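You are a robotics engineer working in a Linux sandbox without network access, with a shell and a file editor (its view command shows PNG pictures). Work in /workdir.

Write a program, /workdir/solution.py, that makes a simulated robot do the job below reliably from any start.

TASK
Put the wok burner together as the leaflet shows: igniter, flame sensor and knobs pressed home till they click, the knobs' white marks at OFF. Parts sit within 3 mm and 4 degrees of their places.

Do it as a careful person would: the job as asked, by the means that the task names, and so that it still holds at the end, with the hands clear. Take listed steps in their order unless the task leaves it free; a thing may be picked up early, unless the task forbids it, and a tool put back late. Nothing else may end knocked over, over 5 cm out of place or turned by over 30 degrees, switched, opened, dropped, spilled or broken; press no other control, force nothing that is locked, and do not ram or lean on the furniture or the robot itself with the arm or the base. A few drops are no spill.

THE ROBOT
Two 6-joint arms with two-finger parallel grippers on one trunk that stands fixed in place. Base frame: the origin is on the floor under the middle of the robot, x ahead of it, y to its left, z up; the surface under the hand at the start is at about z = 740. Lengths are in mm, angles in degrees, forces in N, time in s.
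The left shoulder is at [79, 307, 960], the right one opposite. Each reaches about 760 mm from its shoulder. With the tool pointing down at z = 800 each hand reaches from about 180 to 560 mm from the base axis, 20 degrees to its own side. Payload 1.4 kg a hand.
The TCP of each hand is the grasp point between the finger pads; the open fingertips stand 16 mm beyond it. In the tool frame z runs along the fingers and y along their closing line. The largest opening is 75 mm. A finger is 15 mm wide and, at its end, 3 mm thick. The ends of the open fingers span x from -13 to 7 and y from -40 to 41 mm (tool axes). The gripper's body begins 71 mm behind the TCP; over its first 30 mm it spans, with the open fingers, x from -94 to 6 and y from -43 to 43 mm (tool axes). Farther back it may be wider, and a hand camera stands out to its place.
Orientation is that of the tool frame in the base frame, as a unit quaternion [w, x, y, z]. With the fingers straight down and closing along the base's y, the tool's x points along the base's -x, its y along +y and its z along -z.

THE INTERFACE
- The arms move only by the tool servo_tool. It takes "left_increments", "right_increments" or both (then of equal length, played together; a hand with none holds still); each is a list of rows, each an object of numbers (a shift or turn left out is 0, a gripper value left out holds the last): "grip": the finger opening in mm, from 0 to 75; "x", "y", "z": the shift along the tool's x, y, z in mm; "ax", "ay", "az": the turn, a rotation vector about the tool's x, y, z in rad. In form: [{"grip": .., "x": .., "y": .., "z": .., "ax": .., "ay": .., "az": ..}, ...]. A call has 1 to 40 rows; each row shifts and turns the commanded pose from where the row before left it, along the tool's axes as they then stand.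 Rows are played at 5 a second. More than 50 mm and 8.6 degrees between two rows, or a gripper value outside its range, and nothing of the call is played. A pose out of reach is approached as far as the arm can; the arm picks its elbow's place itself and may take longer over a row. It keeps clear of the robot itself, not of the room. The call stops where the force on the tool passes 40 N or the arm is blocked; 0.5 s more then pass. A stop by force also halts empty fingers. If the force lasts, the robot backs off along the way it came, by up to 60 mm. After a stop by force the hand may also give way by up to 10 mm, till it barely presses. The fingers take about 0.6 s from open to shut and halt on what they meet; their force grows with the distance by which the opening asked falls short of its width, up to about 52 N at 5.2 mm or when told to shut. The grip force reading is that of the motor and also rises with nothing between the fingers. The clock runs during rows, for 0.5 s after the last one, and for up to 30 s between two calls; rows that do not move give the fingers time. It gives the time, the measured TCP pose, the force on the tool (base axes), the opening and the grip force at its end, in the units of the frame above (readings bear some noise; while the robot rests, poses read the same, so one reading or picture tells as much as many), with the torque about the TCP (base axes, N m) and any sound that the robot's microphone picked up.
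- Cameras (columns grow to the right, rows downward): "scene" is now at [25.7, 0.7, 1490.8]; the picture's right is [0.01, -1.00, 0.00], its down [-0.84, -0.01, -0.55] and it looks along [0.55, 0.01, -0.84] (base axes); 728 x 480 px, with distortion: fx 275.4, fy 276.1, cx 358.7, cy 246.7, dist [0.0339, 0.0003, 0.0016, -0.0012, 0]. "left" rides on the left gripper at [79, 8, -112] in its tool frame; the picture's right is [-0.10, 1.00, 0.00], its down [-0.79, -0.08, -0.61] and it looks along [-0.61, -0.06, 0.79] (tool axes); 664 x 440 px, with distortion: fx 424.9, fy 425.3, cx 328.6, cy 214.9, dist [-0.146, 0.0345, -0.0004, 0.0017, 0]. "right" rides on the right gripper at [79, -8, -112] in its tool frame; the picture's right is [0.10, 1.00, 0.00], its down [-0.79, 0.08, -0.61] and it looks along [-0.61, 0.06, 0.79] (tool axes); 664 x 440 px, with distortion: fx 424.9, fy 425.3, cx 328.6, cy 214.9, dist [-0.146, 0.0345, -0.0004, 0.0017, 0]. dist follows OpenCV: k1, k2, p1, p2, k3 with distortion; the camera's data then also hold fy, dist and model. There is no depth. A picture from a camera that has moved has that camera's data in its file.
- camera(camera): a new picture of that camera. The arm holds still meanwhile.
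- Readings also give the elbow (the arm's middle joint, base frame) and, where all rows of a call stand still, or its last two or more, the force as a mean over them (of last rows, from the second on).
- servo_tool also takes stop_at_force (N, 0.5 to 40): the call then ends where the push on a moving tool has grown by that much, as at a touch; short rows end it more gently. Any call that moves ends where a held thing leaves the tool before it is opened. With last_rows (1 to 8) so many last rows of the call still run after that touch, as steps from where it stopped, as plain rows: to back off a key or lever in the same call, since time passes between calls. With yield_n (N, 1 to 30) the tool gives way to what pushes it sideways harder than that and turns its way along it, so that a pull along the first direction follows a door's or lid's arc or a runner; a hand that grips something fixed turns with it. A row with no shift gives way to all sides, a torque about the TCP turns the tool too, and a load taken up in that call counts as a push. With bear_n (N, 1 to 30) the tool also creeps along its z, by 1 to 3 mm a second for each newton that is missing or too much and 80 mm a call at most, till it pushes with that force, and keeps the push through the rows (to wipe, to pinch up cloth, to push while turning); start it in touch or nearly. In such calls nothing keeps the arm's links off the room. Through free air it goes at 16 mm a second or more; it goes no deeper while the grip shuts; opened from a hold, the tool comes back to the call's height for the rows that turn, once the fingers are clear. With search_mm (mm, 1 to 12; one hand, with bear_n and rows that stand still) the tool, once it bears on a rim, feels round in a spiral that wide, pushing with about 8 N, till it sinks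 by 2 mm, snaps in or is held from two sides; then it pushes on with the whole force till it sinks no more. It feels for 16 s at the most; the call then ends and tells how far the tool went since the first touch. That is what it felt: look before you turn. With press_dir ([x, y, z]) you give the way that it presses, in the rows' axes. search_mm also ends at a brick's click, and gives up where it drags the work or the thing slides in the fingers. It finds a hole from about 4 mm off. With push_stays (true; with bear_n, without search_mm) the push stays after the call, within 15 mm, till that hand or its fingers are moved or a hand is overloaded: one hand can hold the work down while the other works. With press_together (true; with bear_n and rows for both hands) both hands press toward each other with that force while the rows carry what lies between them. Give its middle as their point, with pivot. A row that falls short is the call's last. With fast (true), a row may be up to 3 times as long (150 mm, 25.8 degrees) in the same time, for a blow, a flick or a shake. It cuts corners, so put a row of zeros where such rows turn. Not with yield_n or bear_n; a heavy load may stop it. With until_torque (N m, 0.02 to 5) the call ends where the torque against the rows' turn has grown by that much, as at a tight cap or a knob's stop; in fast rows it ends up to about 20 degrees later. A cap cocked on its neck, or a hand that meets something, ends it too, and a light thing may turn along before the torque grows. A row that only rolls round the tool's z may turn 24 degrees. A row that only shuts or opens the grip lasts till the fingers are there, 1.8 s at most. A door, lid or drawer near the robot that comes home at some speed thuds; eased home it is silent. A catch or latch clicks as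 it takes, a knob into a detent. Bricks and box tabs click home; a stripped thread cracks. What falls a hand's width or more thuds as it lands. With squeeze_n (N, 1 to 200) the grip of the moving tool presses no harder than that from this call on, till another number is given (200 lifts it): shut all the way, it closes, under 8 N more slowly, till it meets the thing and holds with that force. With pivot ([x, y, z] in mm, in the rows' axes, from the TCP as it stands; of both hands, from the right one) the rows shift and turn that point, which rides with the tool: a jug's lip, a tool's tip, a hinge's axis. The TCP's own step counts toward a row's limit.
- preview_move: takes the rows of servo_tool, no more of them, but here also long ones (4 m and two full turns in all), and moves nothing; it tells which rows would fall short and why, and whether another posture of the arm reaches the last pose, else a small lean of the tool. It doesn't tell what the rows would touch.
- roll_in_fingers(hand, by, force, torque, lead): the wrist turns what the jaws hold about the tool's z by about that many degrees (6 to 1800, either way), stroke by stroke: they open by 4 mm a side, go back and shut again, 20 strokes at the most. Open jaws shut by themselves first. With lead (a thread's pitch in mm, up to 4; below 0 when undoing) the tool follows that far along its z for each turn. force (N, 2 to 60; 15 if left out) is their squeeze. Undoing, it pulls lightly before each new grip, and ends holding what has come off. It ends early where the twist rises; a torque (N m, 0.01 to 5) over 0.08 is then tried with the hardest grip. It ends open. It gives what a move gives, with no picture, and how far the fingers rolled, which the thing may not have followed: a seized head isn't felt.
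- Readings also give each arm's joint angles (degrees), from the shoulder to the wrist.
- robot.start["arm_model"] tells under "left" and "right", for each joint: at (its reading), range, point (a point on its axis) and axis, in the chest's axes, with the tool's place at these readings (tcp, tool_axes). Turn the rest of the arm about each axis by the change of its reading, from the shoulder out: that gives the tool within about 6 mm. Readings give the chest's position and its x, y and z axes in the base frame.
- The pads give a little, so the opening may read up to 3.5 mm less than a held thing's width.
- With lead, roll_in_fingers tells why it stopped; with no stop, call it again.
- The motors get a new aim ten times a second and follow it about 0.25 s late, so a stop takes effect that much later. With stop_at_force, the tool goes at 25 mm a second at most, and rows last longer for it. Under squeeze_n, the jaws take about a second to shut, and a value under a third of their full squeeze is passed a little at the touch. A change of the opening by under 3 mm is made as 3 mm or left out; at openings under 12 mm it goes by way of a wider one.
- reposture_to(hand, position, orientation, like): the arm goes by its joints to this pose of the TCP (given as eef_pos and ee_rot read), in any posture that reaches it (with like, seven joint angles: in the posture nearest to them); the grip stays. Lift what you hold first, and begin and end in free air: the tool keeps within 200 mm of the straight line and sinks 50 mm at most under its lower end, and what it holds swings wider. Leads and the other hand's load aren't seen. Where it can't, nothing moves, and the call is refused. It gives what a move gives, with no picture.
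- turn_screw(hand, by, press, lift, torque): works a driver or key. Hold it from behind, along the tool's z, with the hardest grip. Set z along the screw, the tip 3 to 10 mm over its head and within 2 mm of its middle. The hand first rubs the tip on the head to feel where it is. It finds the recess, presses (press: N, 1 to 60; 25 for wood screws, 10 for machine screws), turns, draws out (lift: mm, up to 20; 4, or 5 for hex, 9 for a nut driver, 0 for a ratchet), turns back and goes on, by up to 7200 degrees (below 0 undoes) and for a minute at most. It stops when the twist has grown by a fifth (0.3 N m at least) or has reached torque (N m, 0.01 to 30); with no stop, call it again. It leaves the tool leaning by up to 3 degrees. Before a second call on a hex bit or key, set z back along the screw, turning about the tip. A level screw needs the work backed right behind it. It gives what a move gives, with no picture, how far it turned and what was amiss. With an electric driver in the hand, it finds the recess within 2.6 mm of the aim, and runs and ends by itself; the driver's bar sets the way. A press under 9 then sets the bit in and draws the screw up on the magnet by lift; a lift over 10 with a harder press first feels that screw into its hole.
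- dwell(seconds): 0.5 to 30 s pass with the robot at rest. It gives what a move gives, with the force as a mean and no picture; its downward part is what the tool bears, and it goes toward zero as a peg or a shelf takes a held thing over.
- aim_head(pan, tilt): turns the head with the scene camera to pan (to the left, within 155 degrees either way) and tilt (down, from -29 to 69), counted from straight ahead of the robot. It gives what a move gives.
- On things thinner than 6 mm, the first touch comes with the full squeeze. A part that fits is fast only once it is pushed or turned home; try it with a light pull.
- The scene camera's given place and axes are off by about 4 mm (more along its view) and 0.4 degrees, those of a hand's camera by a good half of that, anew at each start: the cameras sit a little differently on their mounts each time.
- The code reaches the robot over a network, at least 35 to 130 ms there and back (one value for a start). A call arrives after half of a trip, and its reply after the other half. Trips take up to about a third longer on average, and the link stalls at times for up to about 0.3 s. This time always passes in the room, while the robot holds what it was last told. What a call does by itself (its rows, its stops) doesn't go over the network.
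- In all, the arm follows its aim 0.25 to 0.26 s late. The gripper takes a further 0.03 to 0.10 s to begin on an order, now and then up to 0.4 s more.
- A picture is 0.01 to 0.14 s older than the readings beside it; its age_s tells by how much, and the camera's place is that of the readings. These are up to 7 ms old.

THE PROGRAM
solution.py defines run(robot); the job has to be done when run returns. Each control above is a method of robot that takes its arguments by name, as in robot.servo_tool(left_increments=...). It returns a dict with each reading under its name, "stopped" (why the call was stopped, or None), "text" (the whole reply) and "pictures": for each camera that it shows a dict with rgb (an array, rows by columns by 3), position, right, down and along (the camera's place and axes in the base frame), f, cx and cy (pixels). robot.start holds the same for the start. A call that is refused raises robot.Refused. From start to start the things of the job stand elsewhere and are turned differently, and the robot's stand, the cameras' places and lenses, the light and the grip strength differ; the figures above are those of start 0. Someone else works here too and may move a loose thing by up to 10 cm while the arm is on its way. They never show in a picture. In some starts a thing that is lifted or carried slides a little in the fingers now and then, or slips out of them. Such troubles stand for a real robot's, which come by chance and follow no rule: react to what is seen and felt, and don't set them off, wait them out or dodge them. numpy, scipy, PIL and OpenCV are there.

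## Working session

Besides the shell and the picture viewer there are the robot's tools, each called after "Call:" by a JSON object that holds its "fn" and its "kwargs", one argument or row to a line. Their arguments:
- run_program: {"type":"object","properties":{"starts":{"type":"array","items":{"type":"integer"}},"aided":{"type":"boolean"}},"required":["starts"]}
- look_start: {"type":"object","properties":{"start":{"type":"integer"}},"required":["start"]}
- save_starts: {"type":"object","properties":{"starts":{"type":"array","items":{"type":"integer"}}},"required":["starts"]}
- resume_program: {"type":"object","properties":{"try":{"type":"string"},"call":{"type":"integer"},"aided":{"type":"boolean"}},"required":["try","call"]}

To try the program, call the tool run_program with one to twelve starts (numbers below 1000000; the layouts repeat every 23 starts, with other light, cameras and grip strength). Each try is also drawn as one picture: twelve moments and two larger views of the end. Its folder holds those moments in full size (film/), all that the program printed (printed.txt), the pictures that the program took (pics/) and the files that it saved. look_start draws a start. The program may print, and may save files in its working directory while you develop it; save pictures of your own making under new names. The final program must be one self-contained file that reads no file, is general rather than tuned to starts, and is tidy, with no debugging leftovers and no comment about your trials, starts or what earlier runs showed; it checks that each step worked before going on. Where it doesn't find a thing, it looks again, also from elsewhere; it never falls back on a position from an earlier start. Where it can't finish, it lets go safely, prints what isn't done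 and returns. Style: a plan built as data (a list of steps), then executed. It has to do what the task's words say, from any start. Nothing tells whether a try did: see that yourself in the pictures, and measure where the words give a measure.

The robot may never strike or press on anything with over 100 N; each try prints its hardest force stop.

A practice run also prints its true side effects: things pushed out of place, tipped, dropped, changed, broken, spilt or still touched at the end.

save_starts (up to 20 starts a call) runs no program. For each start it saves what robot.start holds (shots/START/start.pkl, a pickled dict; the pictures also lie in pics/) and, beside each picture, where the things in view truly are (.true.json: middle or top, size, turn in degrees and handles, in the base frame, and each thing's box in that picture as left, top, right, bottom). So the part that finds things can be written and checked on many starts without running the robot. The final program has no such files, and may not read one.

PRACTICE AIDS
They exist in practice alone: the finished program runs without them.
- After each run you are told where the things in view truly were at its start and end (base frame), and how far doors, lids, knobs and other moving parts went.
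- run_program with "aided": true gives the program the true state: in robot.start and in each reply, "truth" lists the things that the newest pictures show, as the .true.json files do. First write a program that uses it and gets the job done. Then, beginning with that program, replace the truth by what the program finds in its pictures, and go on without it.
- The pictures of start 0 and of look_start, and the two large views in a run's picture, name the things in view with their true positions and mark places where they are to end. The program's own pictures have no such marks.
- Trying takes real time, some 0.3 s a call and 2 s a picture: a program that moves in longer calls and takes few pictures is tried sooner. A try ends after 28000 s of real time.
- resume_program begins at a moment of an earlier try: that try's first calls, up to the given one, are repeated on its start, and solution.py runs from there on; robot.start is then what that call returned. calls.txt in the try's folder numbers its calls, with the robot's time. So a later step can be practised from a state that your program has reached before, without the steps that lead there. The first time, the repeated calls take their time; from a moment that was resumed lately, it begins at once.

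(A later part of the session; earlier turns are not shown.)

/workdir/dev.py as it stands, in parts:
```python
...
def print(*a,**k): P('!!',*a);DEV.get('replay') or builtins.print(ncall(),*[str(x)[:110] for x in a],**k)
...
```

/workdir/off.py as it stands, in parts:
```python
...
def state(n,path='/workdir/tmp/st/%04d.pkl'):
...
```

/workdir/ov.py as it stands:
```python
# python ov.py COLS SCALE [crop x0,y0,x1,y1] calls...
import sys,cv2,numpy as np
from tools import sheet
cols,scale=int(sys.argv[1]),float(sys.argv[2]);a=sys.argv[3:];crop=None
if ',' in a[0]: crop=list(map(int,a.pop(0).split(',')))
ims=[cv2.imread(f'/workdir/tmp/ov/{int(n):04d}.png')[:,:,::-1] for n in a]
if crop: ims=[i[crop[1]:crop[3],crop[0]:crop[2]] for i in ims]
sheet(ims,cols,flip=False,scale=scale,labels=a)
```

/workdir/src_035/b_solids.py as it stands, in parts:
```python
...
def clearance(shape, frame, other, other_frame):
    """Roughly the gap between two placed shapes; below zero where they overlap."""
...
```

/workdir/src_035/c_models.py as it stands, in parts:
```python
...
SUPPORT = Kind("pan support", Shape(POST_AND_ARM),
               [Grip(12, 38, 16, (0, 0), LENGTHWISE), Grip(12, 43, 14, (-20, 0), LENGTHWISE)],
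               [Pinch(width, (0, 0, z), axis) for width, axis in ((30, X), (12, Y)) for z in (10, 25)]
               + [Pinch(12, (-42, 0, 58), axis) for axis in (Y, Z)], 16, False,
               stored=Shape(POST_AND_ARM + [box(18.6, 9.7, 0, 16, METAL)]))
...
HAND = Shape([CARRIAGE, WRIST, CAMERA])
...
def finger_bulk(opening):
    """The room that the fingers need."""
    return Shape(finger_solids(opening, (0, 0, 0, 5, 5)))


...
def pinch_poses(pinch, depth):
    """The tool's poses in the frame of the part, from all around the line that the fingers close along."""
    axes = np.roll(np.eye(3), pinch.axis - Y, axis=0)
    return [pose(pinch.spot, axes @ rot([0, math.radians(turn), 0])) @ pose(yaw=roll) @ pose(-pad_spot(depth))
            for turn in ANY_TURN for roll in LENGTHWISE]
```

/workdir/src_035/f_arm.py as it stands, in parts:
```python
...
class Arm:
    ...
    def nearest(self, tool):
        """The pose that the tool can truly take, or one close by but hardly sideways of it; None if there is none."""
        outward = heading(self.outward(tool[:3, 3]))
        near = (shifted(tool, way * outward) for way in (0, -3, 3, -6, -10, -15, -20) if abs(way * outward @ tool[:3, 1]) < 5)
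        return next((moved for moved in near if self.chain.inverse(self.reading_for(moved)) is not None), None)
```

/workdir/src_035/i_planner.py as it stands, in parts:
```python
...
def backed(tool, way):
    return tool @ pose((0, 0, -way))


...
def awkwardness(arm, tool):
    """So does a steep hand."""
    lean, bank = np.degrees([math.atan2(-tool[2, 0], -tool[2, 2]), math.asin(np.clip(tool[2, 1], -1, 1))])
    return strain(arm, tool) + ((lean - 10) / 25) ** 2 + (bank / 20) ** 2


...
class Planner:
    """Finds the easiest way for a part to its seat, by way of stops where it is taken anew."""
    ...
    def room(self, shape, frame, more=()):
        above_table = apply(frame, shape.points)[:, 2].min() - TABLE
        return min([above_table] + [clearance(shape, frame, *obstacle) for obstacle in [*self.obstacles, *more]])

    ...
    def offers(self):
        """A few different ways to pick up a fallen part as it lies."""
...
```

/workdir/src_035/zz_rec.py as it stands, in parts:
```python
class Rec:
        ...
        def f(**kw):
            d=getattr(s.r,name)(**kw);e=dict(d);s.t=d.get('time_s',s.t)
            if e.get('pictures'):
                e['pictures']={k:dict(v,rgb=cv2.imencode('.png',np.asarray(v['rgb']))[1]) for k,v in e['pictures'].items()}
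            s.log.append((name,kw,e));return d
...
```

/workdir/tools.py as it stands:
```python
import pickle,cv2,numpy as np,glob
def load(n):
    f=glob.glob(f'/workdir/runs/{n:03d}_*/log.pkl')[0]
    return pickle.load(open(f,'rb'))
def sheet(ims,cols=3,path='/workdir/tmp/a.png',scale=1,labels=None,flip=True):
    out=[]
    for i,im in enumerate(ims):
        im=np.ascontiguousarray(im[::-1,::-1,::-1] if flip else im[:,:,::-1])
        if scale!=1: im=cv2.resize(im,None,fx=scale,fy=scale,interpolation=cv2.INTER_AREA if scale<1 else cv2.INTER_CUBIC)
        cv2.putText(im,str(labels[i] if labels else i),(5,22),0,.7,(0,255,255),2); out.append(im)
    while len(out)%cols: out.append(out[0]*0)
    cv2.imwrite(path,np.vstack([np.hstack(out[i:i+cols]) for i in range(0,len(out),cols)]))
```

```bash
cd /workdir && cat src/c_models.py src/g_motion.py
```

```text
# ---------------------------------------------------------------- the things of the job and the hand

PLATE = 70.0
BASE_HALF = np.array([130.0, 145.0, 0.0])
BURNER = np.array([0.0, 30.0, 0.0])
SLOTS = [pose(BURNER + 105 * heading(turn) + PLATE * UP, yaw=turn) for turn in (45, 135, 225, 315)]
SPINDLES = [pose((x, -110, 74)) for x in (-55, 55)]
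BASE = Shape([box(*BASE_HALF[:2], 10, PLATE - 0.3, HIDDEN), Tube(20, PLATE, 77, METAL, 0, BURNER[:2], 1.5),
              Tube(9.8, PLATE, 82, WHITE, 6.2, (-72, 30)), Tube(9.8, PLATE, 82, WARM, 6.2, (72, 30))]
             + [box(18.5, 9.5, 0, 16, BLACK, slot) for slot in SLOTS]
             + [Tube(4, 74, 86, WARM, 0, spindle[:2, 3]) for spindle in SPINDLES]
             + [Tube(9, PLATE, 74, METAL, 0, spindle[:2, 3]) for spindle in SPINDLES],
             [rectangle(x, x + 99.3, -138, -72.7, PLATE, WHITE) for x in (-121.2, 21.9)])

TRAY_HALF, TRAY_FLOOR, TRAY_TO_EDGE = np.array([135.0, 159.5]), 4.0, 205.0
TRAY = Shape([box(130, 155, 0, TRAY_FLOOR - 0.3, HIDDEN)]
             + [box(2, 155, 0, 9.5, HIDDEN, pose((x, 0, 0))) for x in (-132, 132)]
             + [box(130, 2, 0, 9.5, HIDDEN, pose((0, y, 0))) for y in (-156.5, 156.5)],
             [rectangle(-135, 135, -159.5, 159.5, 10, GREEN)], tolerance=1.0)

# A grip: the width between the fingers, how low their tips go on the part, how far the tips reach past the spot that
# they hold, where that spot lies on the part, and the hand's headings that suit it.
Grip = namedtuple("Grip", "width floor depth spot turns", defaults=((0, 0), (0,)))
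ANY_TURN, LENGTHWISE = tuple(range(0, 360, 15)), (0, 180)
SLOT_GRIP = Grip(19, 3.0, 9)

# A pinch picks up a part that has fallen over: the width, the spot held, and the part's axis that the fingers close along.
Pinch = namedtuple("Pinch", "width spot axis")
X, Y, Z = range(3)

# A kind of part: `entry` is how deep it sinks into its seat, `clicks` whether it has to be pressed home, and `stored`
# its shape together with the holder that it stands in on the tray.
Kind = namedtuple("Kind", "name shape grips pinches entry is_round clicks stored", defaults=(True, False, None))


def pin(name, look, tip):
    top = [Tube(4, 29, 31, METAL, rounding=0.3), Tube(tip, 31, 42, METAL)]
    return Kind(name, Shape([Tube(6, 0, 29, look), *top]), [Grip(12, 16, 8)], [Pinch(12, (0, 0, 5), X)], 12, clicks=True,
                stored=Shape([Tube(6, 11, 29, look), *top, Tube(10, 0, 12, METAL, 7)]))


IGNITER, SENSOR = pin("igniter", WHITE, 1.6), pin("flame sensor", WARM, 2.9)
BODY = Kind("burner body", Shape([Tube(52, 0, 15.5, METAL), Tube(52, 15.5, 16, WHITE, rounding=0.2),
                                  Tube(37, 16, 23, METAL, 33), Tube(11, 16, 36, METAL, rounding=2)]),
            [Grip(22, 19, 9)], [Pinch(22, (0, 0, 30), X), Pinch(16, (45, 0, 8), Z)], 7)
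OUTER_CROWN = Kind("outer crown", Shape([Tube(52, 0, 17, WARM, 38)]), [Grip(14, 9, 5, (0, y)) for y in (-45, 45)],
                   [Pinch(14, (45, 0, 8.5), X), Pinch(17, (45, 0, 8.5), Z)], 7)
CAP_RING = Kind("outer cap ring", Shape([Tube(54, 7, 13, BLACK, 32.7), Tube(37, 0, 7, BLACK, 32.7)]),
                [Grip(21, 2, 7, (0, y)) for y in (-43.5, 43.5)],
                [Pinch(21, (43.5, 0, 8.5), X), Pinch(6, (47, 0, 10), Z)], 7)
INNER_CROWN = Kind("inner crown", Shape([Tube(19, 0, 28, WARM, 12.4)]), [Grip(38, 15, 7)],
                   [Pinch(38, (0, 0, 7), X), Pinch(28, (12, 0, 14), Z)], 20)
INNER_CAP = Kind("inner cap", Shape([Tube(21, 7, 13.4, BLACK), Tube(11, 0, 7, BLACK)]), [Grip(42, 3.5, 7)],
                 [Pinch(42, (0, 0, 9), X), Pinch(22, (0, 0, 3), X), Pinch(13, (5, 0, 7), Z)], 7)
SUPPORT_ARM = Hull([(x, y, z) for x, heights in ((-14.8, (46, 65.8)), (-60.3, (55.8, 62.7)))
                    for z in heights for y in (-6, 6)], BLACK, 0.6)
POST_AND_ARM = [box(14.8, 6, 0, 66, BLACK, rounding=0.6), SUPPORT_ARM]
SUPPORT = Kind("pan support", Shape(POST_AND_ARM),
               [Grip(12, 38, 16, (0, 0), LENGTHWISE), Grip(12, 43, 14, (-20, 0), LENGTHWISE)],
               [Pinch(width, (0, 0, z), axis) for width, axis in ((30, X), (12, Y)) for z in (10, 25)]
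               + [Pinch(12, (-42, 0, 58), axis) for axis in (Y, Z)], 16, False,
               stored=Shape(POST_AND_ARM + [box(18.6, 9.7, 0, 16, METAL)]))
KNOB = Kind("knob", Shape([Tube(21, 0, 12.3, BLACK), box(6.5, 19.6, 10, 30, BLACK, rounding=1.6)],
                          [rectangle(-1.6, 1.6, 2.6, 18.6, 30.6, WHITE)], is_glossy=True),
            [Grip(13, 15, 9, (0, 0), (90, 270)), Grip(39, 17, 5, (0, 0), LENGTHWISE), Grip(42, 2.5, 6, (0, 0), ANY_TURN)],
            [Pinch(42, (0, 0, 6), X), Pinch(42, (0, 0, 6), Y), Pinch(13, (0, 0, 22), X), Pinch(30, (0, 0, 15), Z)],
            12, False, True)
BAR_TIPS = [pinch for side in (-1, 1) for pinch in (Pinch(13, (0, 15 * side, 26), X), Pinch(39, (3 * side, 0, 26), Y))]

# A seat: the kind of part that belongs there, the kind that it rests on (None for the base), and its pose from there.
Seat = namedtuple("Seat", "kind on local")
SEATS = ([Seat(IGNITER, None, pose((-72, 30, PLATE))), Seat(SENSOR, None, pose((72, 30, PLATE))),
          Seat(BODY, None, pose(BURNER + PLATE * UP)), Seat(OUTER_CROWN, BODY, pose(16 * UP)),
          Seat(CAP_RING, OUTER_CROWN, pose(10 * UP)), Seat(INNER_CROWN, BODY, pose(16 * UP)),
          Seat(INNER_CAP, INNER_CROWN, pose(21 * UP))]
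         + [Seat(SUPPORT, None, slot) for slot in SLOTS] + [Seat(KNOB, None, spindle) for spindle in SPINDLES])
BARE_SPOTS = [(0, -110, PLATE), (-108, 30, PLATE), (108, 30, PLATE), (0, 122, PLATE)]

FINGERTIP = 15.5
# Levels of a finger in the tool frame: z, its far and near x, and its thickness.
FINGER = [(FINGERTIP, -4, 7, 2), (8, -11, 8, 3), (-18, -30, 9.2, 6.5), (-47, -55, 9.5, 19), (-72, -70, 10, 26)]
CARRIAGE = box(56, 68, -105, -54, BLACK, pose((-44, 0, 0)))
WRIST = box(45, 45, -220, -105, HIDDEN, pose((-44, 0, 0)))
CAMERA = box(22, 30, -26, 8, HIDDEN, pose((79, 0, -112), rot([0, -0.66, 0])))
HAND = Shape([CARRIAGE, WRIST, CAMERA])


def finger_solids(opening, margins):
    levels = [[(x, opening / 2 + y, z + margin) for x in (far - margin, near + margin) for y in (-margin, thick + margin)]
              for (z, far, near, thick), margin in zip(FINGER, margins)]
    return [Hull(np.vstack(piece) * (1, side, 1), BLACK) for side in (1, -1) for piece in (levels[:3], levels[2:])]


@functools.lru_cache(None)
def finger_bulk(opening):
    """The room that the fingers need."""
    return Shape(finger_solids(opening, (0, 0, 0, 5, 5)))


@functools.lru_cache(None)
def hand_shadow(opening):
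    """What the hand hides from its own camera."""
    return Shape(finger_solids(opening, [1.2] * len(FINGER)) + [CARRIAGE])


def finger_borders(opening):
    far = np.array([(-10.1, 0, 9), (-20.4, 0, -4), (-28.9, 0, -18), (-38.5, 0, -33)])
    near = np.array([(8.5, 1.5, 10), (8.2, 2.9, 5), (8.1, 5.3, -9), (9.2, 6.5, -18), (9.3, 12.8, -33)])
    borders = []
    for side in (1, -1):
        for corners, facing in [(near[::-side], (1, 0, 0))] + [(far[::side], (0, -side, 0))] * (opening > 25):
            borders.append(stroke((corners + [0, opening / 2, 0]) * [1, side, 1], facing, BLACK))
    return Shape([], borders)


def pad_spot(depth):
    """The middle of the pads, that far from the fingertips, in the tool frame."""
    return np.array([1.5 - 0.42 * depth, 0, FINGERTIP - depth])


def grip_pose(grip, turn, lean):
    """The tool's pose in the frame of the part that it holds."""
    tool = tool_pose((0, 0, 0), turn, lean)
    spot, lowest = apply(tool, [pad_spot(grip.depth), (FINGER[0][2], 0, FINGERTIP)])
    return shifted(tool, (*(grip.spot - spot[:2]), grip.floor - lowest[2]))


def pinch_poses(pinch, depth):
    """The tool's poses in the frame of the part, from all around the line that the fingers close along."""
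    axes = np.roll(np.eye(3), pinch.axis - Y, axis=0)
    return [pose(pinch.spot, axes @ rot([0, math.radians(turn), 0])) @ pose(yaw=roll) @ pose(-pad_spot(depth))
            for turn in ANY_TURN for roll in LENGTHWISE]


# ---------------------------------------------------------------- moving

TRAVEL_HEIGHT = TABLE + 165


def eased(pose_at, step):
    """Poses along pose_at(0..1), at most `step` mm apart, with a gentle start and end."""
    samples = [pose_at(share) for share in np.linspace(0, 1, 9)]
    gaps = np.array([gap(a, b) for a, b in zip(samples, samples[1:])])
    length = 8 * max(np.linalg.norm(gaps[:, :3], axis=1).max() / step, np.linalg.norm(gaps[:, 3:], axis=1).max() / 0.12)
    count = max(1, math.ceil(1.57 * length))
    return [pose_at((1 - math.cos(math.pi * k / count)) / 2) for k in range(1, count + 1)]


def between(start, end):
    twist = gap(start, end)
    return lambda share: nudged(start, share * twist)


def row(start, end):
    step = inv(start) @ end
    return dict(zip(("x", "y", "z", "ax", "ay", "az"), np.r_[step[:3, 3], rotvec(step)].tolist()))


class Mover:
    """Drives both arms."""

    def __init__(self, robot, belief):
        self.robot, self.parked, self.middle, self.last_taken = robot, {}, 0.0, None
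        self.arms = [Arm(robot, belief, side) for side in ("left", "right")]

    def call(self, control, **arguments):
        try:
            reply = control(**arguments)
        except self.robot.Refused as refusal:
            raise Failed(f"a move was refused: {refusal}") from refusal
        for arm in self.arms:
            arm.note(reply)
        return reply

    def send(self, rows, aims=None):
        """Plays the rows, which lead through the aims. A row that falls short is the last."""
        reply = self.call(self.robot.servo_tool, **{arm.side + "_increments": rows[arm] for arm in rows})
        short = re.search(r"out of reach.*?row (\d+)", reply["text"])
        if self.last_taken and re.search("snap|click", str(reply.get("heard"))):
            self.last_taken.has_clicked = True
        for arm in rows:
            arm.aim = arm.reading if reply["stopped"] else aims[arm][int(short[1]) if short else -1] if aims else arm.aim
            self.parked.pop(arm, None)
        if reply["stopped"] or short:
            raise Failed(f"a move was {reply['stopped'] or 'cut short'}")

    def play(self, paths):
        """Takes one arm or both through equally long lists of aims."""
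        for first in range(0, max(map(len, paths.values())), 40):
            aims = {arm: [arm.aim, *map(arm.in_reach, path[first:first + 40])] for arm, path in paths.items()}
            self.send({arm: [row(a, b) for a, b in zip(aims[arm], aims[arm][1:])] for arm in paths}, aims)

    def catch_up(self, arm):
        """A free hand that stands far from its aim shows that the robot has cut the aims short."""
        if not arm.load and np.linalg.norm(gap(arm.reading, arm.aim)[:3]) > 12:
            arm.aim = arm.reading

    def grip(self, arm, opening):
        self.send({arm: [{"grip": float(opening)}]})
        if opening:
            self.catch_up(arm)

    def shut(self, arm):
        if arm.opening > 2 and not arm.load:
            self.grip(arm, 0)

    def glide(self, arm, aim, step=6):
        self.play({arm: eased(between(arm.aim, aim), step)})

    def relax(self, arm):
        """Takes the strain off an arm that touches something."""
        self.glide(arm, arm.reading, 12)

    def steer(self, arm, tool, tolerance=0.8):
        """Brings the tool to a pose near by, against the joints' friction."""
        for _ in range(10):
            error = gap(arm.frame(), tool)
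            if math.hypot(*error[:2]) < tolerance and abs(error[2]) < 2 * tolerance and np.linalg.norm(error[3:]) < 0.015:
                return
            if np.linalg.norm(gap(arm.reading, arm.aim)[:3]) > (30 if arm.load else 15):
                self.relax(arm)
                break
            self.glide(arm, nudged(arm.aim, error * (1 if np.linalg.norm(error[:3]) > 3 else 0.7)))
        if np.linalg.norm(gap(arm.frame(), tool)[:3]) > 5:
            raise Failed("the hand is held up")

    def travel(self, arm, tool):
        """Goes up, over everything on the table, and down to the pose."""
        points = np.vstack([HAND.points, finger_bulk(round(arm.opening)).points])
        if arm.load:
            points = np.vstack([points, apply(arm.load.local(), arm.load.shape.points)])

        def raised(aim):
            return arm.in_reach(shifted(aim, max(TRAVEL_HEIGHT - apply(aim, points)[:, 2].min(), 0) * UP))

        def straight(start, end):
            return eased(lambda share: arm.in_reach(between(start, end)(share)), 30) + [end]

        droop = np.clip(arm.aim[2, 3] - arm.reading[2, 3], 0, 20) if arm.load else 0
        goal = arm.in_reach(shifted(arm.reading_for(tool), droop * UP))
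        if math.hypot(*gap(arm.aim, goal)[:2]) < 12 and np.linalg.norm(gap(arm.aim, goal)[3:]) < 0.15:
            path = straight(arm.aim, goal)
        else:
            ends = raised(arm.aim), raised(goal)
            first, last = (arm.chain.inverse(end) for end in ends)
            across = eased(lambda share: raised(arm.chain.forward(first + share * (last - first))[0]), 40)
            path = straight(arm.aim, ends[0]) + across + [ends[1]] + straight(ends[1], goal)
        self.play({arm: path})
        self.catch_up(arm)

    def reposture(self, arm, aim):
        """Goes to the pose by the joints, which also works from an arm that is stretched out."""
        turn = np.roll(Rotation.from_matrix(aim[:3, :3]).as_quat(), 1)
        like = np.insert(np.degrees(arm.chain.inverse(aim)), 2, 0)
        reply = self.call(self.robot.reposture_to, hand=arm.side, position=aim[:3, 3].tolist(),
                          orientation=turn.tolist(), like=like.tolist())
        arm.aim = arm.reading if reply["stopped"] else aim

    def park(self, arm, *busy):
        """A hand waits beside the work and watches it past its shut fingers; farther out, if the other is busy on its side."""
        foot = arm.chain.points[0]
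        side = np.sign(foot[1])
        is_crowded = any(side * (frame[1, 3] - self.middle) > 170 for frame in (self.other(arm).frame(), *busy))
        aside = 550 if is_crowded else 380
        if self.parked.get(arm) != aside:
            tool = arm.in_reach(tool_pose((foot[0] + 230, self.middle + aside * side, TABLE + 260), -34 * side, 32))
            try:
                self.travel(arm, tool)
            except Failed:
                if arm.reading[2, 3] < TRAVEL_HEIGHT + 50:
                    raise
                self.reposture(arm, tool)
            self.shut(arm)
            self.parked[arm] = aside

    def other(self, arm):
        return self.arms[arm is self.arms[0]]
```

```bash
cd /workdir && ls runs/035/ runs/035/* | head -40; cat sh.sh; W=190 bash sh.sh 35 117 400 700 | grep -v "look\|steer" | cut -c1-200 | head -90
```

```text
# sh.sh RUN START FROM TO [grep -v pattern]
awk -v a=$3 -v b=$4 '{n=$1+0; if(n>=a && n<=b) print}' runs/0$1_start$2/log.txt | grep -v -E "found \[\]|${5:-   look}" | sed -E 's/ +/ /g; s/\[ /[/g' | cut -c1-${W:-175}
412 782 held: opening 11.8 vs plan [-1. -0.2 0.3] tilt 0.7 yaw -0.1
415 789 released [-37.7 9. 104.9] tilt 5.8 yaw -3.2 TRUE [461 5 854] y-132 t0
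415 789 !! Trying to fit the pan support: a move was stopped in row 13 (left hand): the held thing left the tool; the commanded pose is now the measured one.
422 809 MADE OUT pan support [429. 14. 870.] 0.48 [450.7 4.1 874.6] tilt 35.3 yaw 154.3 [([461.0, 6.0, 834.0], -118.0, 0), ([462.0, 6.0, 842.0], 164.0, 0), ([461.0, 6.0, 840.0], -149.0, 0), 
431 867 MADE OUT pan support [476. 99. 850.] 0.39 [450.5 109.4 856.9] tilt 54.2 yaw -0.1 [([462.0, 78.0, 831.0], -75.0, 0)]
437 905 MADE OUT pan support [357. 83. 841.] 0.31 [395.7 88. 837. ] tilt 59.4 yaw -102.0 []
446 961 MADE OUT pan support [452. -87. 845.] 0.37 [488.9 -81.3 851. ] tilt 74.4 yaw 170.9 [([464.0, -66.0, 831.0], -61.0, 0)]
452 1001 MADE OUT pan support [382. -166. 759.] 0.28 [427.6 -151.1 781.3] tilt 103.8 yaw -39.8 []
461 1054 MADE OUT pan support [484. 117. 806.] 0.29 [459.2 88.6 858.1] tilt 112.4 yaw -43.7 []
470 1108 MADE OUT pan support [390. -96. 852.] 0.38 [361.7 -115.4 859.6] tilt 26.6 yaw 91.0 []
478 1156 MADE OUT pan support [295. -102. 821.] 0.36 [262.1 -158.2 806.7] tilt 150.2 yaw 96.3 []
487 1208 MADE OUT pan support [433. 71. 842.] 0.33 [438. 87.1 866.3] tilt 98.9 yaw -82.8 [([462.0, 78.0, 831.0], -75.0, 0)]
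493 1245 MADE OUT pan support [425. 137. 778.] 0.29 [383.2 136.8 812. ] tilt 42.9 yaw 163.1 []
505 1319 MADE OUT pan support [401. 84. 853.] 0.38 [418. 52.6 855. ] tilt 145.2 yaw 82.4 []
511 1355 MADE OUT pan support [447. 91. 816.] 0.47 [440.1 56.1 852.5] tilt 121.4 yaw 74.0 [([462.0, 78.0, 831.0], -75.0, 0)]
520 1410 MADE OUT pan support [345. -118. 827.] 0.43 [358.5 -91.3 848.4] tilt 90.8 yaw 7.7 []
526 1446 MADE OUT pan support [487. -114. 820.] 0.28 [506.6 -98.3 850.4] tilt 86.9 yaw -167.5 []
534 1495 MADE OUT pan support [636. -283. 779.] 0.47 [671.2 -264.5 756.5] tilt 59.6 yaw 145.0 []
540 1530 MADE OUT pan support [462. -170. 774.] 0.24 [500.2 -171.7 793.5] tilt 178.6 yaw 178.7 []
554 1616 MADE OUT pan support [512. -94. 850.] 0.18 [517.4 -93.4 838.9] tilt 24.4 yaw 59.3 [([522.0, -53.0, 843.0], -43.0, 0)]
563 1670 MADE OUT pan support [455. 133. 835.] 0.35 [490.8 110.9 853. ] tilt 154.6 yaw 171.0 []
583 1785 MADE OUT pan support [467. 453. 774.] 0.36 [437.9 459.4 779.3] tilt 170.2 yaw 2.4 []
592 1838 MADE OUT pan support [638. -251. 788.] 0.47 [652.8 -277.9 774.8] tilt 105.4 yaw -114.2 []
601 1890 MADE OUT pan support [511. 482. 742.] 0.25 [524.4 462.7 779.7] tilt 168.7 yaw 1.4 []
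607 1926 MADE OUT pan support [362. 454. 779.] 0.34 [396.1 458.4 779.5] tilt 165.1 yaw 179.4 []
616 1981 MADE OUT pan support [599. -557. 777.] 0.48 [642.4 -564.6 771.5] tilt 161.0 yaw 2.7 []
622 2013 MADE OUT pan support [689. -557. 776.] 0.42 [739.5 -555.1 779.3] tilt 152.5 yaw -173.8 []
631 2063 MADE OUT pan support [603. 453. 779.] 0.19 [599.2 465.5 779. ] tilt 160.2 yaw 179.3 []
646 2149 MADE OUT pan support [493. -449. 781.] 0.00 False []
646 2149 TAKE panrt [429. 32. 856.] left w 12 lean 50 last [-74. -44. 70.] cost 14
655 2184 released [-63.7 0.6 45.5] tilt 35.3 yaw 19.2 TRUE [461 5 854] y-132 t0
661 2204 !! Trying to fit the pan support: it does not seem to be where it was.
668 2223 MADE OUT pan support [464. 2. 877.] 0.79 [488.7 16.6 872.4] tilt 102.2 yaw 146.4 [([462.0, 6.0, 828.0], -151.0, 0), ([461.0, 6.0, 834.0], -118.0, 0), ([462.0, 6.0, 842.0], 164.0, 0)
668 2223 !! Trying to fit the pan support: no hand can take it.
675 2272 MADE OUT pan support [503. 14. 872.] 0.85 [488.5 16.3 872.4] tilt 101.9 yaw 146.4 [([461.0, 5.0, 854.0], -132.0, 0), ([492.0, 19.0, 873.0], 147.0, 101)]
675 2272 !! Trying to fit the pan support: no hand can take it.
682 2322 MADE OUT pan support [503. 13. 871.] 0.83 [488.6 17. 872.8] tilt 101.7 yaw 146.9 [([461.0, 5.0, 854.0], -132.0, 0), ([492.0, 19.0, 873.0], 147.0, 101)]
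682 2322 !! Trying to fit the pan support: no hand can take it.
689 2371 MADE OUT pan support [503. 14. 871.] 0.84 [488.4 16.2 872.6] tilt 101.8 yaw 146.4 [([461.0, 5.0, 854.0], -132.0, 0), ([492.0, 19.0, 873.0], 147.0, 101)]
689 2371 !! Trying to fit the pan support: no hand can take it.
690 2406 SLIDE [427.8 2.7 740.6] tilt 0.3 yaw -89.7 to [608.1 -9. 739.9] tilt 0.1 yaw -98.0ls: cannot access 'runs/035/': No such file or directory
ls: cannot access 'runs/035/*': No such file or directory
```

```bash
cd /workdir && ls runs/035_start117 | head -50; cat rp.py; cat off.py; cat dev.py | head -120
```

```text
calls.txt
film
film.png
job_0076.pkl
job_0116.pkl
job_0147.pkl
job_0164.pkl
job_0194.pkl
job_0221.pkl
job_0245.pkl
job_0270.pkl
job_0294.pkl
job_0331.pkl
job_0364.pkl
job_0416.pkl
job_0662.pkl
job_0669.pkl
job_0676.pkl
job_0683.pkl
job_0690.pkl
log.txt
pics
printed.txt
rec.pkl
solution.py
# exact replay: python rp.py RUN START FROM UPTO -> tmp/ov/CALL.png overlays, tmp/st/CALL.pkl states (before each look)
# begins at the last job pickle at or before FROM; NEW=1 uses the current solution.py
import sys,glob,os,pickle,shutil,io
import off
from off import Replay
run_,start,frm,upto=map(int,sys.argv[1:5])
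d=glob.glob(f'/workdir/runs/{run_:03d}_start{start}')[0]
src=open('/workdir/solution.py' if os.environ.get('NEW') else d+'/solution.py').read()
exec(compile(src,'sol','exec'))
for p in ('tmp/ov','tmp/st'): shutil.rmtree(p,ignore_errors=True);os.makedirs(p)
class Rp(Replay):
    t=0
    def __init__(s,*a):
        super().__init__(*a);s.full=s.log;s.log=[];s.Refused=KeyError
    def __getattr__(s,name):
        def f(**kw):
            if ncall()>=upto or len(s.log)>=len(s.full): sys.stdout.flush();os._exit(0)
            n,k,e=s.full[len(s.log)]
            assert n==name,(n,name,len(s.log))
            s.log.append((n,k,e));s.last=off.unpack(e);s.t=e.get('time_s',s.t);return s.last
        return f
r=Rp(run_,start);DEV['replay']=True;DEV['dir']='tmp/st'
def before(s,arm,gripping=False,**k):
    if ncall()+1>=frm: open(f'tmp/st/{ncall()+1:04d}.pkl','wb').write(dumps((s,arm,gripping,r.full[len(r.log)][2])))
wrapm(Scene,'look',before=before)
def on_look(s,arm,pic):
    if ncall()>=frm: cv2.imwrite(f'tmp/ov/{ncall():04d}.png',off.overlay(s,arm,pic,2)[:,:,::-1])
DEV['on_look']=on_look
jobs=[f for f in sorted(glob.glob(d+'/job_*.pkl')) if int(f[-8:-4])<=frm]
if jobs:
    DEV['rec']=r;job,n=loads(open(jobs[-1],'rb').read());DEV['job']=job
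    c0=loads(base64.b64decode(STATE))[1] if 'STATE' in globals() else 0
    DEV['call0']=c0;r.log=r.full[:n-c0]
    for step in build_plan(job)[2+len(job.fitted):]: execute(*([job,step] if execute.__code__.co_argcount==2 else [step]))
else: run(r)
# offline helpers
import pickle,glob,time,sys,os
for f in sorted(glob.glob('/workdir/src/[a-y]_*.py')): exec(compile(open(f).read(),f,'exec'))
from tools import sheet
np.set_printoptions(suppress=True,linewidth=200,precision=2)
def rec(run,start=None):
    f=glob.glob(f'/workdir/runs/{run:03d}_start{"*" if start is None else start}*/rec.pkl')[0]
    return pickle.load(open(f,'rb'))
def unpack(e):
    e=dict(e)
    if e.get('pictures'): e['pictures']={k:dict(v,rgb=cv2.imdecode(v['rgb'],1)) for k,v in e['pictures'].items()}
    return e
class Replay:
    def __init__(s,run,start=None): s.start,s.log=rec(run,start)[:2];s.i=0;s.truth={}
    def __getattr__(s,name):
        def f(**kw):
            n,k,e=s.log[s.i];s.i+=1
            assert n==name,(n,name,s.i)
            for t in e.get('truth') or []: s.truth[(t['name'],tuple(t['centre']))]=t
            s.last=unpack(e);return s.last
        return f
def overlay(scene,arm,pic,scale=1.5):
    im=cv2.resize((255*(pic.rgb/255.)**.7).astype(np.uint8),None,fx=scale,fy=scale,interpolation=cv2.INTER_CUBIC);txt=[]
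    for t in scene.things+([arm.fingers] if arm.fingers.shape and not arm.load else []):
        fr=t.relative_to(arm.camera)[0];c=pic.visible(t.shape,fr,[] if t is arm.fingers else scene.surroundings(arm,t))
        if not len(c.place): continue
        P=pic.project(c.place)
        for p,o in zip(P,c.is_outline):
            u,v=((p+.5)*scale-.5).round().astype(int); im[v:v+2,u:u+2]=(255,0,0) if o else (0,200,255)
        txt.append((P.mean(0)*scale,'-' if t.score is None else '%.2f'%t.score))
    im=np.ascontiguousarray(im[::-1,::-1])
    for p,t in txt: cv2.putText(im,t,(int(im.shape[1]-p[0]),int(im.shape[0]-p[1])),0,.5,(255,255,0),1)
    return im
def stored(kind): return kind.stored or kind.shape

def state(n,path='/workdir/tmp/st/%04d.pkl'):
    import zlib,io
    G=globals()
    class U(pickle.Unpickler):
        def persistent_load(s,p):
            if p[0]=='robot': return None
            return G[p[0]] if len(p)==1 else G[p[0]][p[1]] if isinstance(p[1],int) else getattr(G[p[0]],p[1])
    o=U(io.BytesIO(zlib.decompress(open(path%n,'rb').read()))).load()
    if len(o)==2: return o[0]
    sc,arm,gr,e=o
    class One:
        def camera(s,camera): return unpack(e)
    sc.robot=One();return sc,arm,gr

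# ======== dev wrappers
import time, traceback
np.set_printoptions(suppress=True,linewidth=200,precision=1)
DEV={}
def nm(t): return t.kind.name[:3]+t.kind.name[-2:] if t.kind else 'base' if t.shape is BASE else 'tray' if t.shape is TRAY else 'hold'
def off_txt(f): return '%s tilt %.1f yaw %.1f'%(f[:3,3].round(1),tilt_of(f),yaw_of(f))
def wrapm(cls,name,after=None,before=None):
    o=getattr(cls,name)
    def f(s,*a,**k):
        if before: before(s,*a,**k)
        r=o(s,*a,**k)
        if after: after(s,r,*a,**k)
        return r
    setattr(cls,name,f)
import builtins
def P(*a):
    if 'f' not in DEV: DEV['f']=sys.stdout if DEV.get('replay') else open('log.txt','w')
    builtins.print('%3d %4.0f'%(ncall(),DEV['rec'].t),*a,flush=True,file=DEV['f'])
def print(*a,**k): P('!!',*a);DEV.get('replay') or builtins.print(ncall(),*[str(x)[:110] for x in a],**k)
def tr():
    t=[t for t in DEV['rec'].log[-1][2].get('truth') or [] if 'base' not in t['name'] and 'tray' not in t['name']]
    if not t or 'part' not in DEV: return ''
    t=min(t,key=lambda t:np.linalg.norm(np.array(t['centre'])-apply(DEV['part'].frame(),DEV['part'].shape.middle)))
    return 'TRUE %s y%d t%d'%(np.array(t['centre'],int),t['yaw'],t['tilt'])
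def _look(s,r,arm,*a,**k):
    if DEV.get("on_look"): DEV["on_look"](s,arm,r)
    if "QUIET" in globals(): return
    P('   look',arm.side[0],'f%.2f'%(arm.fingers.score or 0),' '.join('%s%.2f'%(nm(t),t.score) for t in s.things if t.score is not None))
wrapm(Scene,'look',_look)
wrapm(Scene,'search',lambda s,r,pic,arm,things,*a:P('   found',[(nm(t),t.frame()[:3,3].round().tolist(),round(float(t.score),2)) for t in things if t in s.things]))
wrapm(Mover,'steer',lambda s,r,arm,tool,tol=0:P('   steer err',gap(arm.frame(),tool)*[1,1,1,57,57,57],'lag',gap(arm.reading,arm.aim)[:3]))
wrapm(Hands,'take',before=lambda s,p,h:P('TAKE',nm(p),p.frame()[:3,3].round(),h.arm.side,'w',h.grip.width,'lean %.0f'%(180-tilt_of(h.hold)),'last' if h.is_last else 'stop',h.site.local[:3,3].round(),'cost %.0f'%h.cost),
      after=lambda s,r,p,h:P('  held: opening %.1f'%h.arm.opening,'vs plan',off_txt(h.hold@p.local())))
wrapm(Hands,'check_load',lambda s,r,arm,**k:P('   load',arm.load.local()[:3,3],'open %.1f'%arm.opening,'sc %.2f'%(arm.load.score or 0),'off',off_txt(s.misplacement(arm.load,DEV['hop'].site)),'wt %.0f'%tilt_of(arm.load.frame()),tr()))
wrapm(Hands,'put',before=lambda s,p,h:DEV.update(hop=h,part=p),after=lambda s,r,p,h:P('  put ->',r,off_txt(s.misplacement(p,h.site))))
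wrapm(Hands,'hand_over',before=lambda s,p,h:(DEV.update(hop=h.relay,part=p),P('HANDOVER to',h.arm.side,'lean %.0f'%(180-tilt_of(h.hold)),'at',off_txt(s.scene.site_frame(h.relay.site)),'cost %.0f'%h.cost)),after=lambda s,r,p,h:P('  handed: opening %.1f'%h.arm.opening,'vs plan',off_txt(h.hold@p.local())))
_make_out=make_out
def make_out(views,kind,relief,spot,hints):
    r=_make_out(views,kind,relief,spot,hints);P('MADE OUT',kind.name,spot.round(),'%.2f'%r[0],r[1] is not None and off_txt(r[1]@pose(kind.shape.middle)),[(t['centre'],t['yaw'],t['tilt']) for t in DEV['rec'].log[-1][2].get('truth') or [] if np.linalg.norm(t['centre']-spot)<50 and 'tray' not in t['name']]);return r
wrapm(Planner,'tug',lambda s,r:(DEV.update(part=s.part),P('DRAG',nm(s.part),s.part.frame()[:3,3].round(),r.arm.side,r.grip,'tilt %.0f'%(180-tilt_of(s.part.frame()@r.hold)),(s.part.frame()@r.hold)[:3,:3].round(2).tolist())))
wrapm(Hands,'sink',before=lambda s,p,h,c:P('  sink',c))
wrapm(Hands,'release',lambda s,r,arm,*g:DEV.get('part') and DEV.get('hop') and P('  released',off_txt(s.misplacement(DEV['part'],DEV['hop'].site)),tr()))
wrapm(Hands,'slide_base',before=lambda s,g:(DEV.pop('part',0),P('SLIDE',off_txt(s.scene.base.frame()),'to',off_txt(g))),after=lambda s,r,g:P('  slid',off_txt(s.scene.base.frame())))
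def _send(s,r,rows,aims=None):
    d=DEV['rec'].log[-1][2]
    if d.get('heard'): P('   HEARD',d['heard'])
    f=sys._getframe(3).f_code.co_name,sys._getframe(4).f_code.co_name
    if 'drag_base' in f+(sys._getframe(2).f_code.co_name,): P('    drag',*[(arm.reading[:3,3].round(),np.array(d[arm.side+'_wrist_force'])) for arm in rows],[(t['centre'],t['yaw'],t['tilt']) for t in d.get('truth') or [] if 'base' in t['name']])
    if {'sink','press','draw_nearer'}&set(f) and 'steer' not in f and 'travel' not in f:
        for arm in rows: P('    ',f[1] if f[0]=='glide' else f[0],arm.side[0],'lag',gap(arm.reading,arm.aim)[:3],'F',np.array(d[arm.side+'_wrist_force']),'off' if arm.load else '',off_txt(DEV['job'].hands.misplacement(arm.load,DEV['hop'].site)) if arm.load else arm.reading[:3,3],tr())
import sys
wrapm(Mover,'send',_send)
wrapm(Hands,'drag_base',lambda s,r,g:P('  dragged',off_txt(s.scene.base.frame())))
wrapm(Job,'__init__',lambda s,r,robot:DEV.update(job=s))
import pickle,io,base64,zlib
def dumps(obj):
    G=globals();ids={}
    for n,v in list(G.items()):
        if isinstance(v,type) and n[0].isupper() and v.__module__==Job.__module__: ids[id(v)]=(n,)
        if n.isupper() and isinstance(v,(Shape,Kind,Grip)): ids[id(v)]=(n,)
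        if n.isupper() and isinstance(v,Kind):
            ids[id(v.shape)]=(n,'shape')
            if v.stored: ids[id(v.stored)]=(n,'stored')
    for k,s in enumerate(SEATS): ids[id(s)]=('SEATS',k)
    ids[id(DEV['rec'])]=('robot',)
    class Pk(pickle.Pickler):
        def persistent_id(s,o): return ids.get(id(o))
    f=io.BytesIO();Pk(f).dump(obj);return zlib.compress(f.getvalue())
def loads(b):
    G=globals()
    class U(pickle.Unpickler):
        def persistent_load(s,p):
            if p[0]=='robot': return DEV['rec']
            return G[p[0]] if len(p)==1 else G[p[0]][p[1]] if isinstance(p[1],int) else getattr(G[p[0]],p[1])
    return U(io.BytesIO(zlib.decompress(b))).load()
def ncall(): return len(DEV['rec'].log)+DEV.get('call0',0)
def keep(job,*a):
    open(DEV.get('dir','.')+'/job_%04d.pkl'%ncall(),'wb').write(dumps((job,ncall())))
wrapm(Job,'fit',before=keep);wrapm(Job,'put_base_back',before=keep)
_run=run
def run(robot):
    rec=DEV['rec']=robot if DEV.get('replay') else Rec(robot)
    try: _run(rec)
    except Exception: traceback.print_exc(file=sys.stdout)
    if not DEV.get('replay') and 'truth' in rec.start: rec.camera(camera='scene')
    P('END',[nm(p) for p,_ in DEV['job'].fitted])
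    if not DEV.get('replay'): rec.save()
```

```bash
cd /workdir && ls runs/035_start117/pics | sed -n '1,400p' | grep -E "^(41[0-9]|42[0-2]|66[0-9]|67[0-5])_" | tr '\n' ' '; python - <<'E'
import cv2,glob,numpy as np
fs=[f for f in sorted(glob.glob('/workdir/runs/035_start117/pics/*.png')) if int(f.split('/')[-1].split('_')[0]) in list(range(415,423))+list(range(663,669))]
print(fs)
ims=[cv2.imread(f)[::-1,::-1] for f in fs][:6]
ims=[cv2.resize(i,(664,440)) for i in ims]
while len(ims)%3: ims.append(ims[0]*0)
cv2.imwrite('/workdir/tmp/a.png',np.vstack([np.hstack(ims[i:i+3]) for i in range(0,len(ims),3)]))
E
```

```text
410_right.json 410_right.png 419_right.json 419_right.png 661_left.json 661_left.png 663_left.json 663_left.png 667_right.json 667_right.png 669_right.json 669_right.png 671_right.json 671_right.png 673_right.json 673_right.png 675_right.json 675_right.png ['/workdir/runs/035_start117/pics/419_right.png', '/workdir/runs/035_start117/pics/663_left.png', '/workdir/runs/035_start117/pics/667_right.png']
```

```bash
cd /workdir && timeout 500 python rp.py 35 117 416 423 2>&1 | cut -c1-160 | tail; ls tmp/ov; python ov.py 3 0.5 $(ls tmp/ov | sed 's/.png//' | sed 's/^0*//' | tr '\n' ' ')
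```

```text
418  801    look r f0.96 tray0.75 tray0.51 base0.78 outwn0.82 innap0.54 outng0.53 innwn0.68 igner0.86 flaor0.75 panrt0.97 panrt0.65 knoob0.72 panrt0.90 burdy0.8
420  805    look r f0.83 tray0.97 base0.73 outwn0.76 innap0.11 outng0.69 innwn0.29 igner0.87 flaor0.74 panrt0.76 panrt0.87 burdy0.91
422  809    look r f0.96 tray0.94 base0.88 outwn0.37 innap0.37 outng0.66 innwn0.75 igner0.70 panrt0.67 panrt0.88
422  809 MADE OUT pan support [429.  14. 870.] 0.48 [450.7   4.1 874.6] tilt 35.3 yaw 154.3 [([461.0, 6.0, 834.0], -118.0, 0), ([462.0, 6.0, 842.0], 164.0, 0), 
0418.png
0420.png
0422.png
```

View /workdir/tmp/a.png

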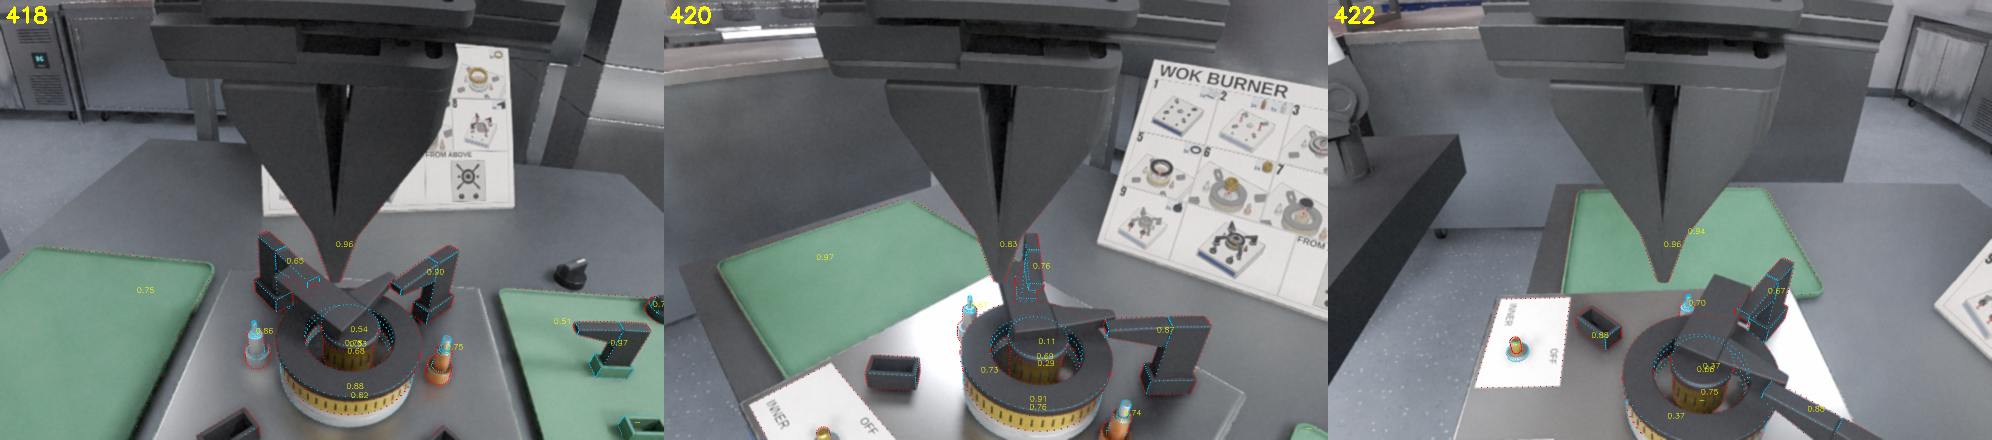

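```bash
cd /workdir && cat > t28.py <<'E'
from off import *
job=state(690,'/workdir/runs/035_start117/job_%04d.pkl')
sc=job.scene
part=[p for p in sc.parts if p.kind is SUPPORT and p.was_taken and all(p is not d for d,_ in job.fitted)][0]
print(part.frame(), part in sc.things)
pl=Planner(sc,part)
frame,shape=part.frame(),part.shape
t=time.time()
holds=[(pinch,depth,hold) for pinch in SUPPORT.pinches for depth in (3,8) for hold in pinch_poses(pinch,depth) if (frame@hold)[2,2]<-0.5]
print(len(holds))
import collections
st=collections.Counter()
for arm in sc.mover.arms:
  for pinch,depth,hold in holds:
    tool=frame@hold
    key=(arm.side,pinch)
    if awkwardness(arm,tool)==math.inf: st[key,'reach']+=1;continue
    if not clearance(finger_bulk(pinch.width+8),hold,shape,np.eye(4))>0: st[key,'self']+=1;continue
    ways=[arm.nearest(backed(tool,w)) for w in (0,20,65)]
    if any(w is None for w in ways): st[key,'ways']+=1;continue
    p=[(shape,frame)]
    hr,fr=(min(pl.room(s,w,p) for w in ways) for s in (HAND,finger_bulk(pinch.width+16)))
    fr2=min(pl.room(finger_bulk(pinch.width+8),w,p) for w in ways)
    print(key,depth,'%.1f %.1f %.1f'%(hr,fr,fr2),'awk %.1f'%awkwardness(arm,tool))
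for k,v in st.items(): print(k,v)
of=pl.offers();print([(o.arm.side,o.grip,round(o.cost,1)) for o in of])
E
python t28.py 2>&1 | cut -c1-220 | head -90
```

```text
[[ -0.83   0.11  -0.54 487.32]
 [  0.55   0.17  -0.82  55.69]
 [ -0.    -0.98  -0.2  879.33]
 [  0.     0.     0.     1.  ]] False
92
('left', Pinch(width=12, spot=(-42, 0, 58), axis=2)) 3 10.8 -0.2 0.4 awk 1.0
('left', Pinch(width=12, spot=(-42, 0, 58), axis=2)) 3 13.2 1.9 0.3 awk 2.3
('left', Pinch(width=12, spot=(-42, 0, 58), axis=2)) 8 14.3 -1.5 -0.9 awk 1.0
('right', Pinch(width=30, spot=(0, 0, 10), axis=0)) 3 11.1 1.1 -2.1 awk 3.5
('right', Pinch(width=30, spot=(0, 0, 10), axis=0)) 3 10.2 1.3 -1.5 awk 1.7
('right', Pinch(width=30, spot=(0, 0, 10), axis=0)) 3 10.1 1.5 -0.4 awk 0.7
('right', Pinch(width=30, spot=(0, 0, 10), axis=0)) 8 16.3 0.0 -3.4 awk 3.5
('right', Pinch(width=30, spot=(0, 0, 10), axis=0)) 8 11.5 0.1 -3.2 awk 1.7
('right', Pinch(width=30, spot=(0, 0, 10), axis=0)) 8 15.1 0.1 -3.0 awk 0.6
('right', Pinch(width=30, spot=(0, 0, 25), axis=0)) 3 18.7 2.5 2.2 awk 3.5
('right', Pinch(width=30, spot=(0, 0, 25), axis=0)) 3 14.1 3.3 1.9 awk 1.7
('right', Pinch(width=30, spot=(0, 0, 25), axis=0)) 3 10.1 3.1 1.4 awk 0.5
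('right', Pinch(width=30, spot=(0, 0, 25), axis=0)) 8 15.2 0.9 -1.1 awk 3.5
('right', Pinch(width=30, spot=(0, 0, 25), axis=0)) 8 10.8 2.8 -0.8 awk 1.7
('right', Pinch(width=30, spot=(0, 0, 25), axis=0)) 8 11.6 2.7 -0.8 awk 0.5
('right', Pinch(width=12, spot=(-42, 0, 58), axis=2)) 3 10.7 -0.8 -0.3 awk 6.4
('right', Pinch(width=12, spot=(-42, 0, 58), axis=2)) 3 11.9 -3.3 -3.3 awk 2.5
('right', Pinch(width=12, spot=(-42, 0, 58), axis=2)) 3 12.8 0.3 0.2 awk 4.3
('right', Pinch(width=12, spot=(-42, 0, 58), axis=2)) 3 10.5 -2.0 -1.4 awk 1.3
('right', Pinch(width=12, spot=(-42, 0, 58), axis=2)) 3 10.8 -0.2 0.4 awk 2.0
('right', Pinch(width=12, spot=(-42, 0, 58), axis=2)) 3 13.2 1.9 0.3 awk 3.4
('right', Pinch(width=12, spot=(-42, 0, 58), axis=2)) 8 13.3 -2.5 -2.4 awk 6.5
('right', Pinch(width=12, spot=(-42, 0, 58), axis=2)) 8 11.8 -3.7 -3.8 awk 2.2
('right', Pinch(width=12, spot=(-42, 0, 58), axis=2)) 8 16.0 -2.6 -2.4 awk 1.3
('right', Pinch(width=12, spot=(-42, 0, 58), axis=2)) 8 14.3 -1.5 -0.9 awk 2.0
(('left', Pinch(width=30, spot=(0, 0, 10), axis=0)), 'ways') 13
(('left', Pinch(width=30, spot=(0, 0, 10), axis=0)), 'reach') 19
(('left', Pinch(width=30, spot=(0, 0, 25), axis=0)), 'ways') 14
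(('left', Pinch(width=30, spot=(0, 0, 25), axis=0)), 'reach') 18
(('left', Pinch(width=12, spot=(-42, 0, 58), axis=2)), 'reach') 24
(('left', Pinch(width=12, spot=(-42, 0, 58), axis=2)), 'self') 1
(('right', Pinch(width=30, spot=(0, 0, 10), axis=0)), 'reach') 26
(('right', Pinch(width=30, spot=(0, 0, 25), axis=0)), 'reach') 26
(('right', Pinch(width=12, spot=(-42, 0, 58), axis=2)), 'reach') 12
(('right', Pinch(width=12, spot=(-42, 0, 58), axis=2)), 'self') 6
[('right', Pinch(width=30, spot=(0, 0, 25), axis=0), np.float64(1.8)), ('right', Pinch(width=30, spot=(0, 0, 10), axis=0), np.float64(3.2)), ('left', Pinch(width=12, spot=(-42, 0, 58), axis=2), np.float64(5.7)), ('right'
```

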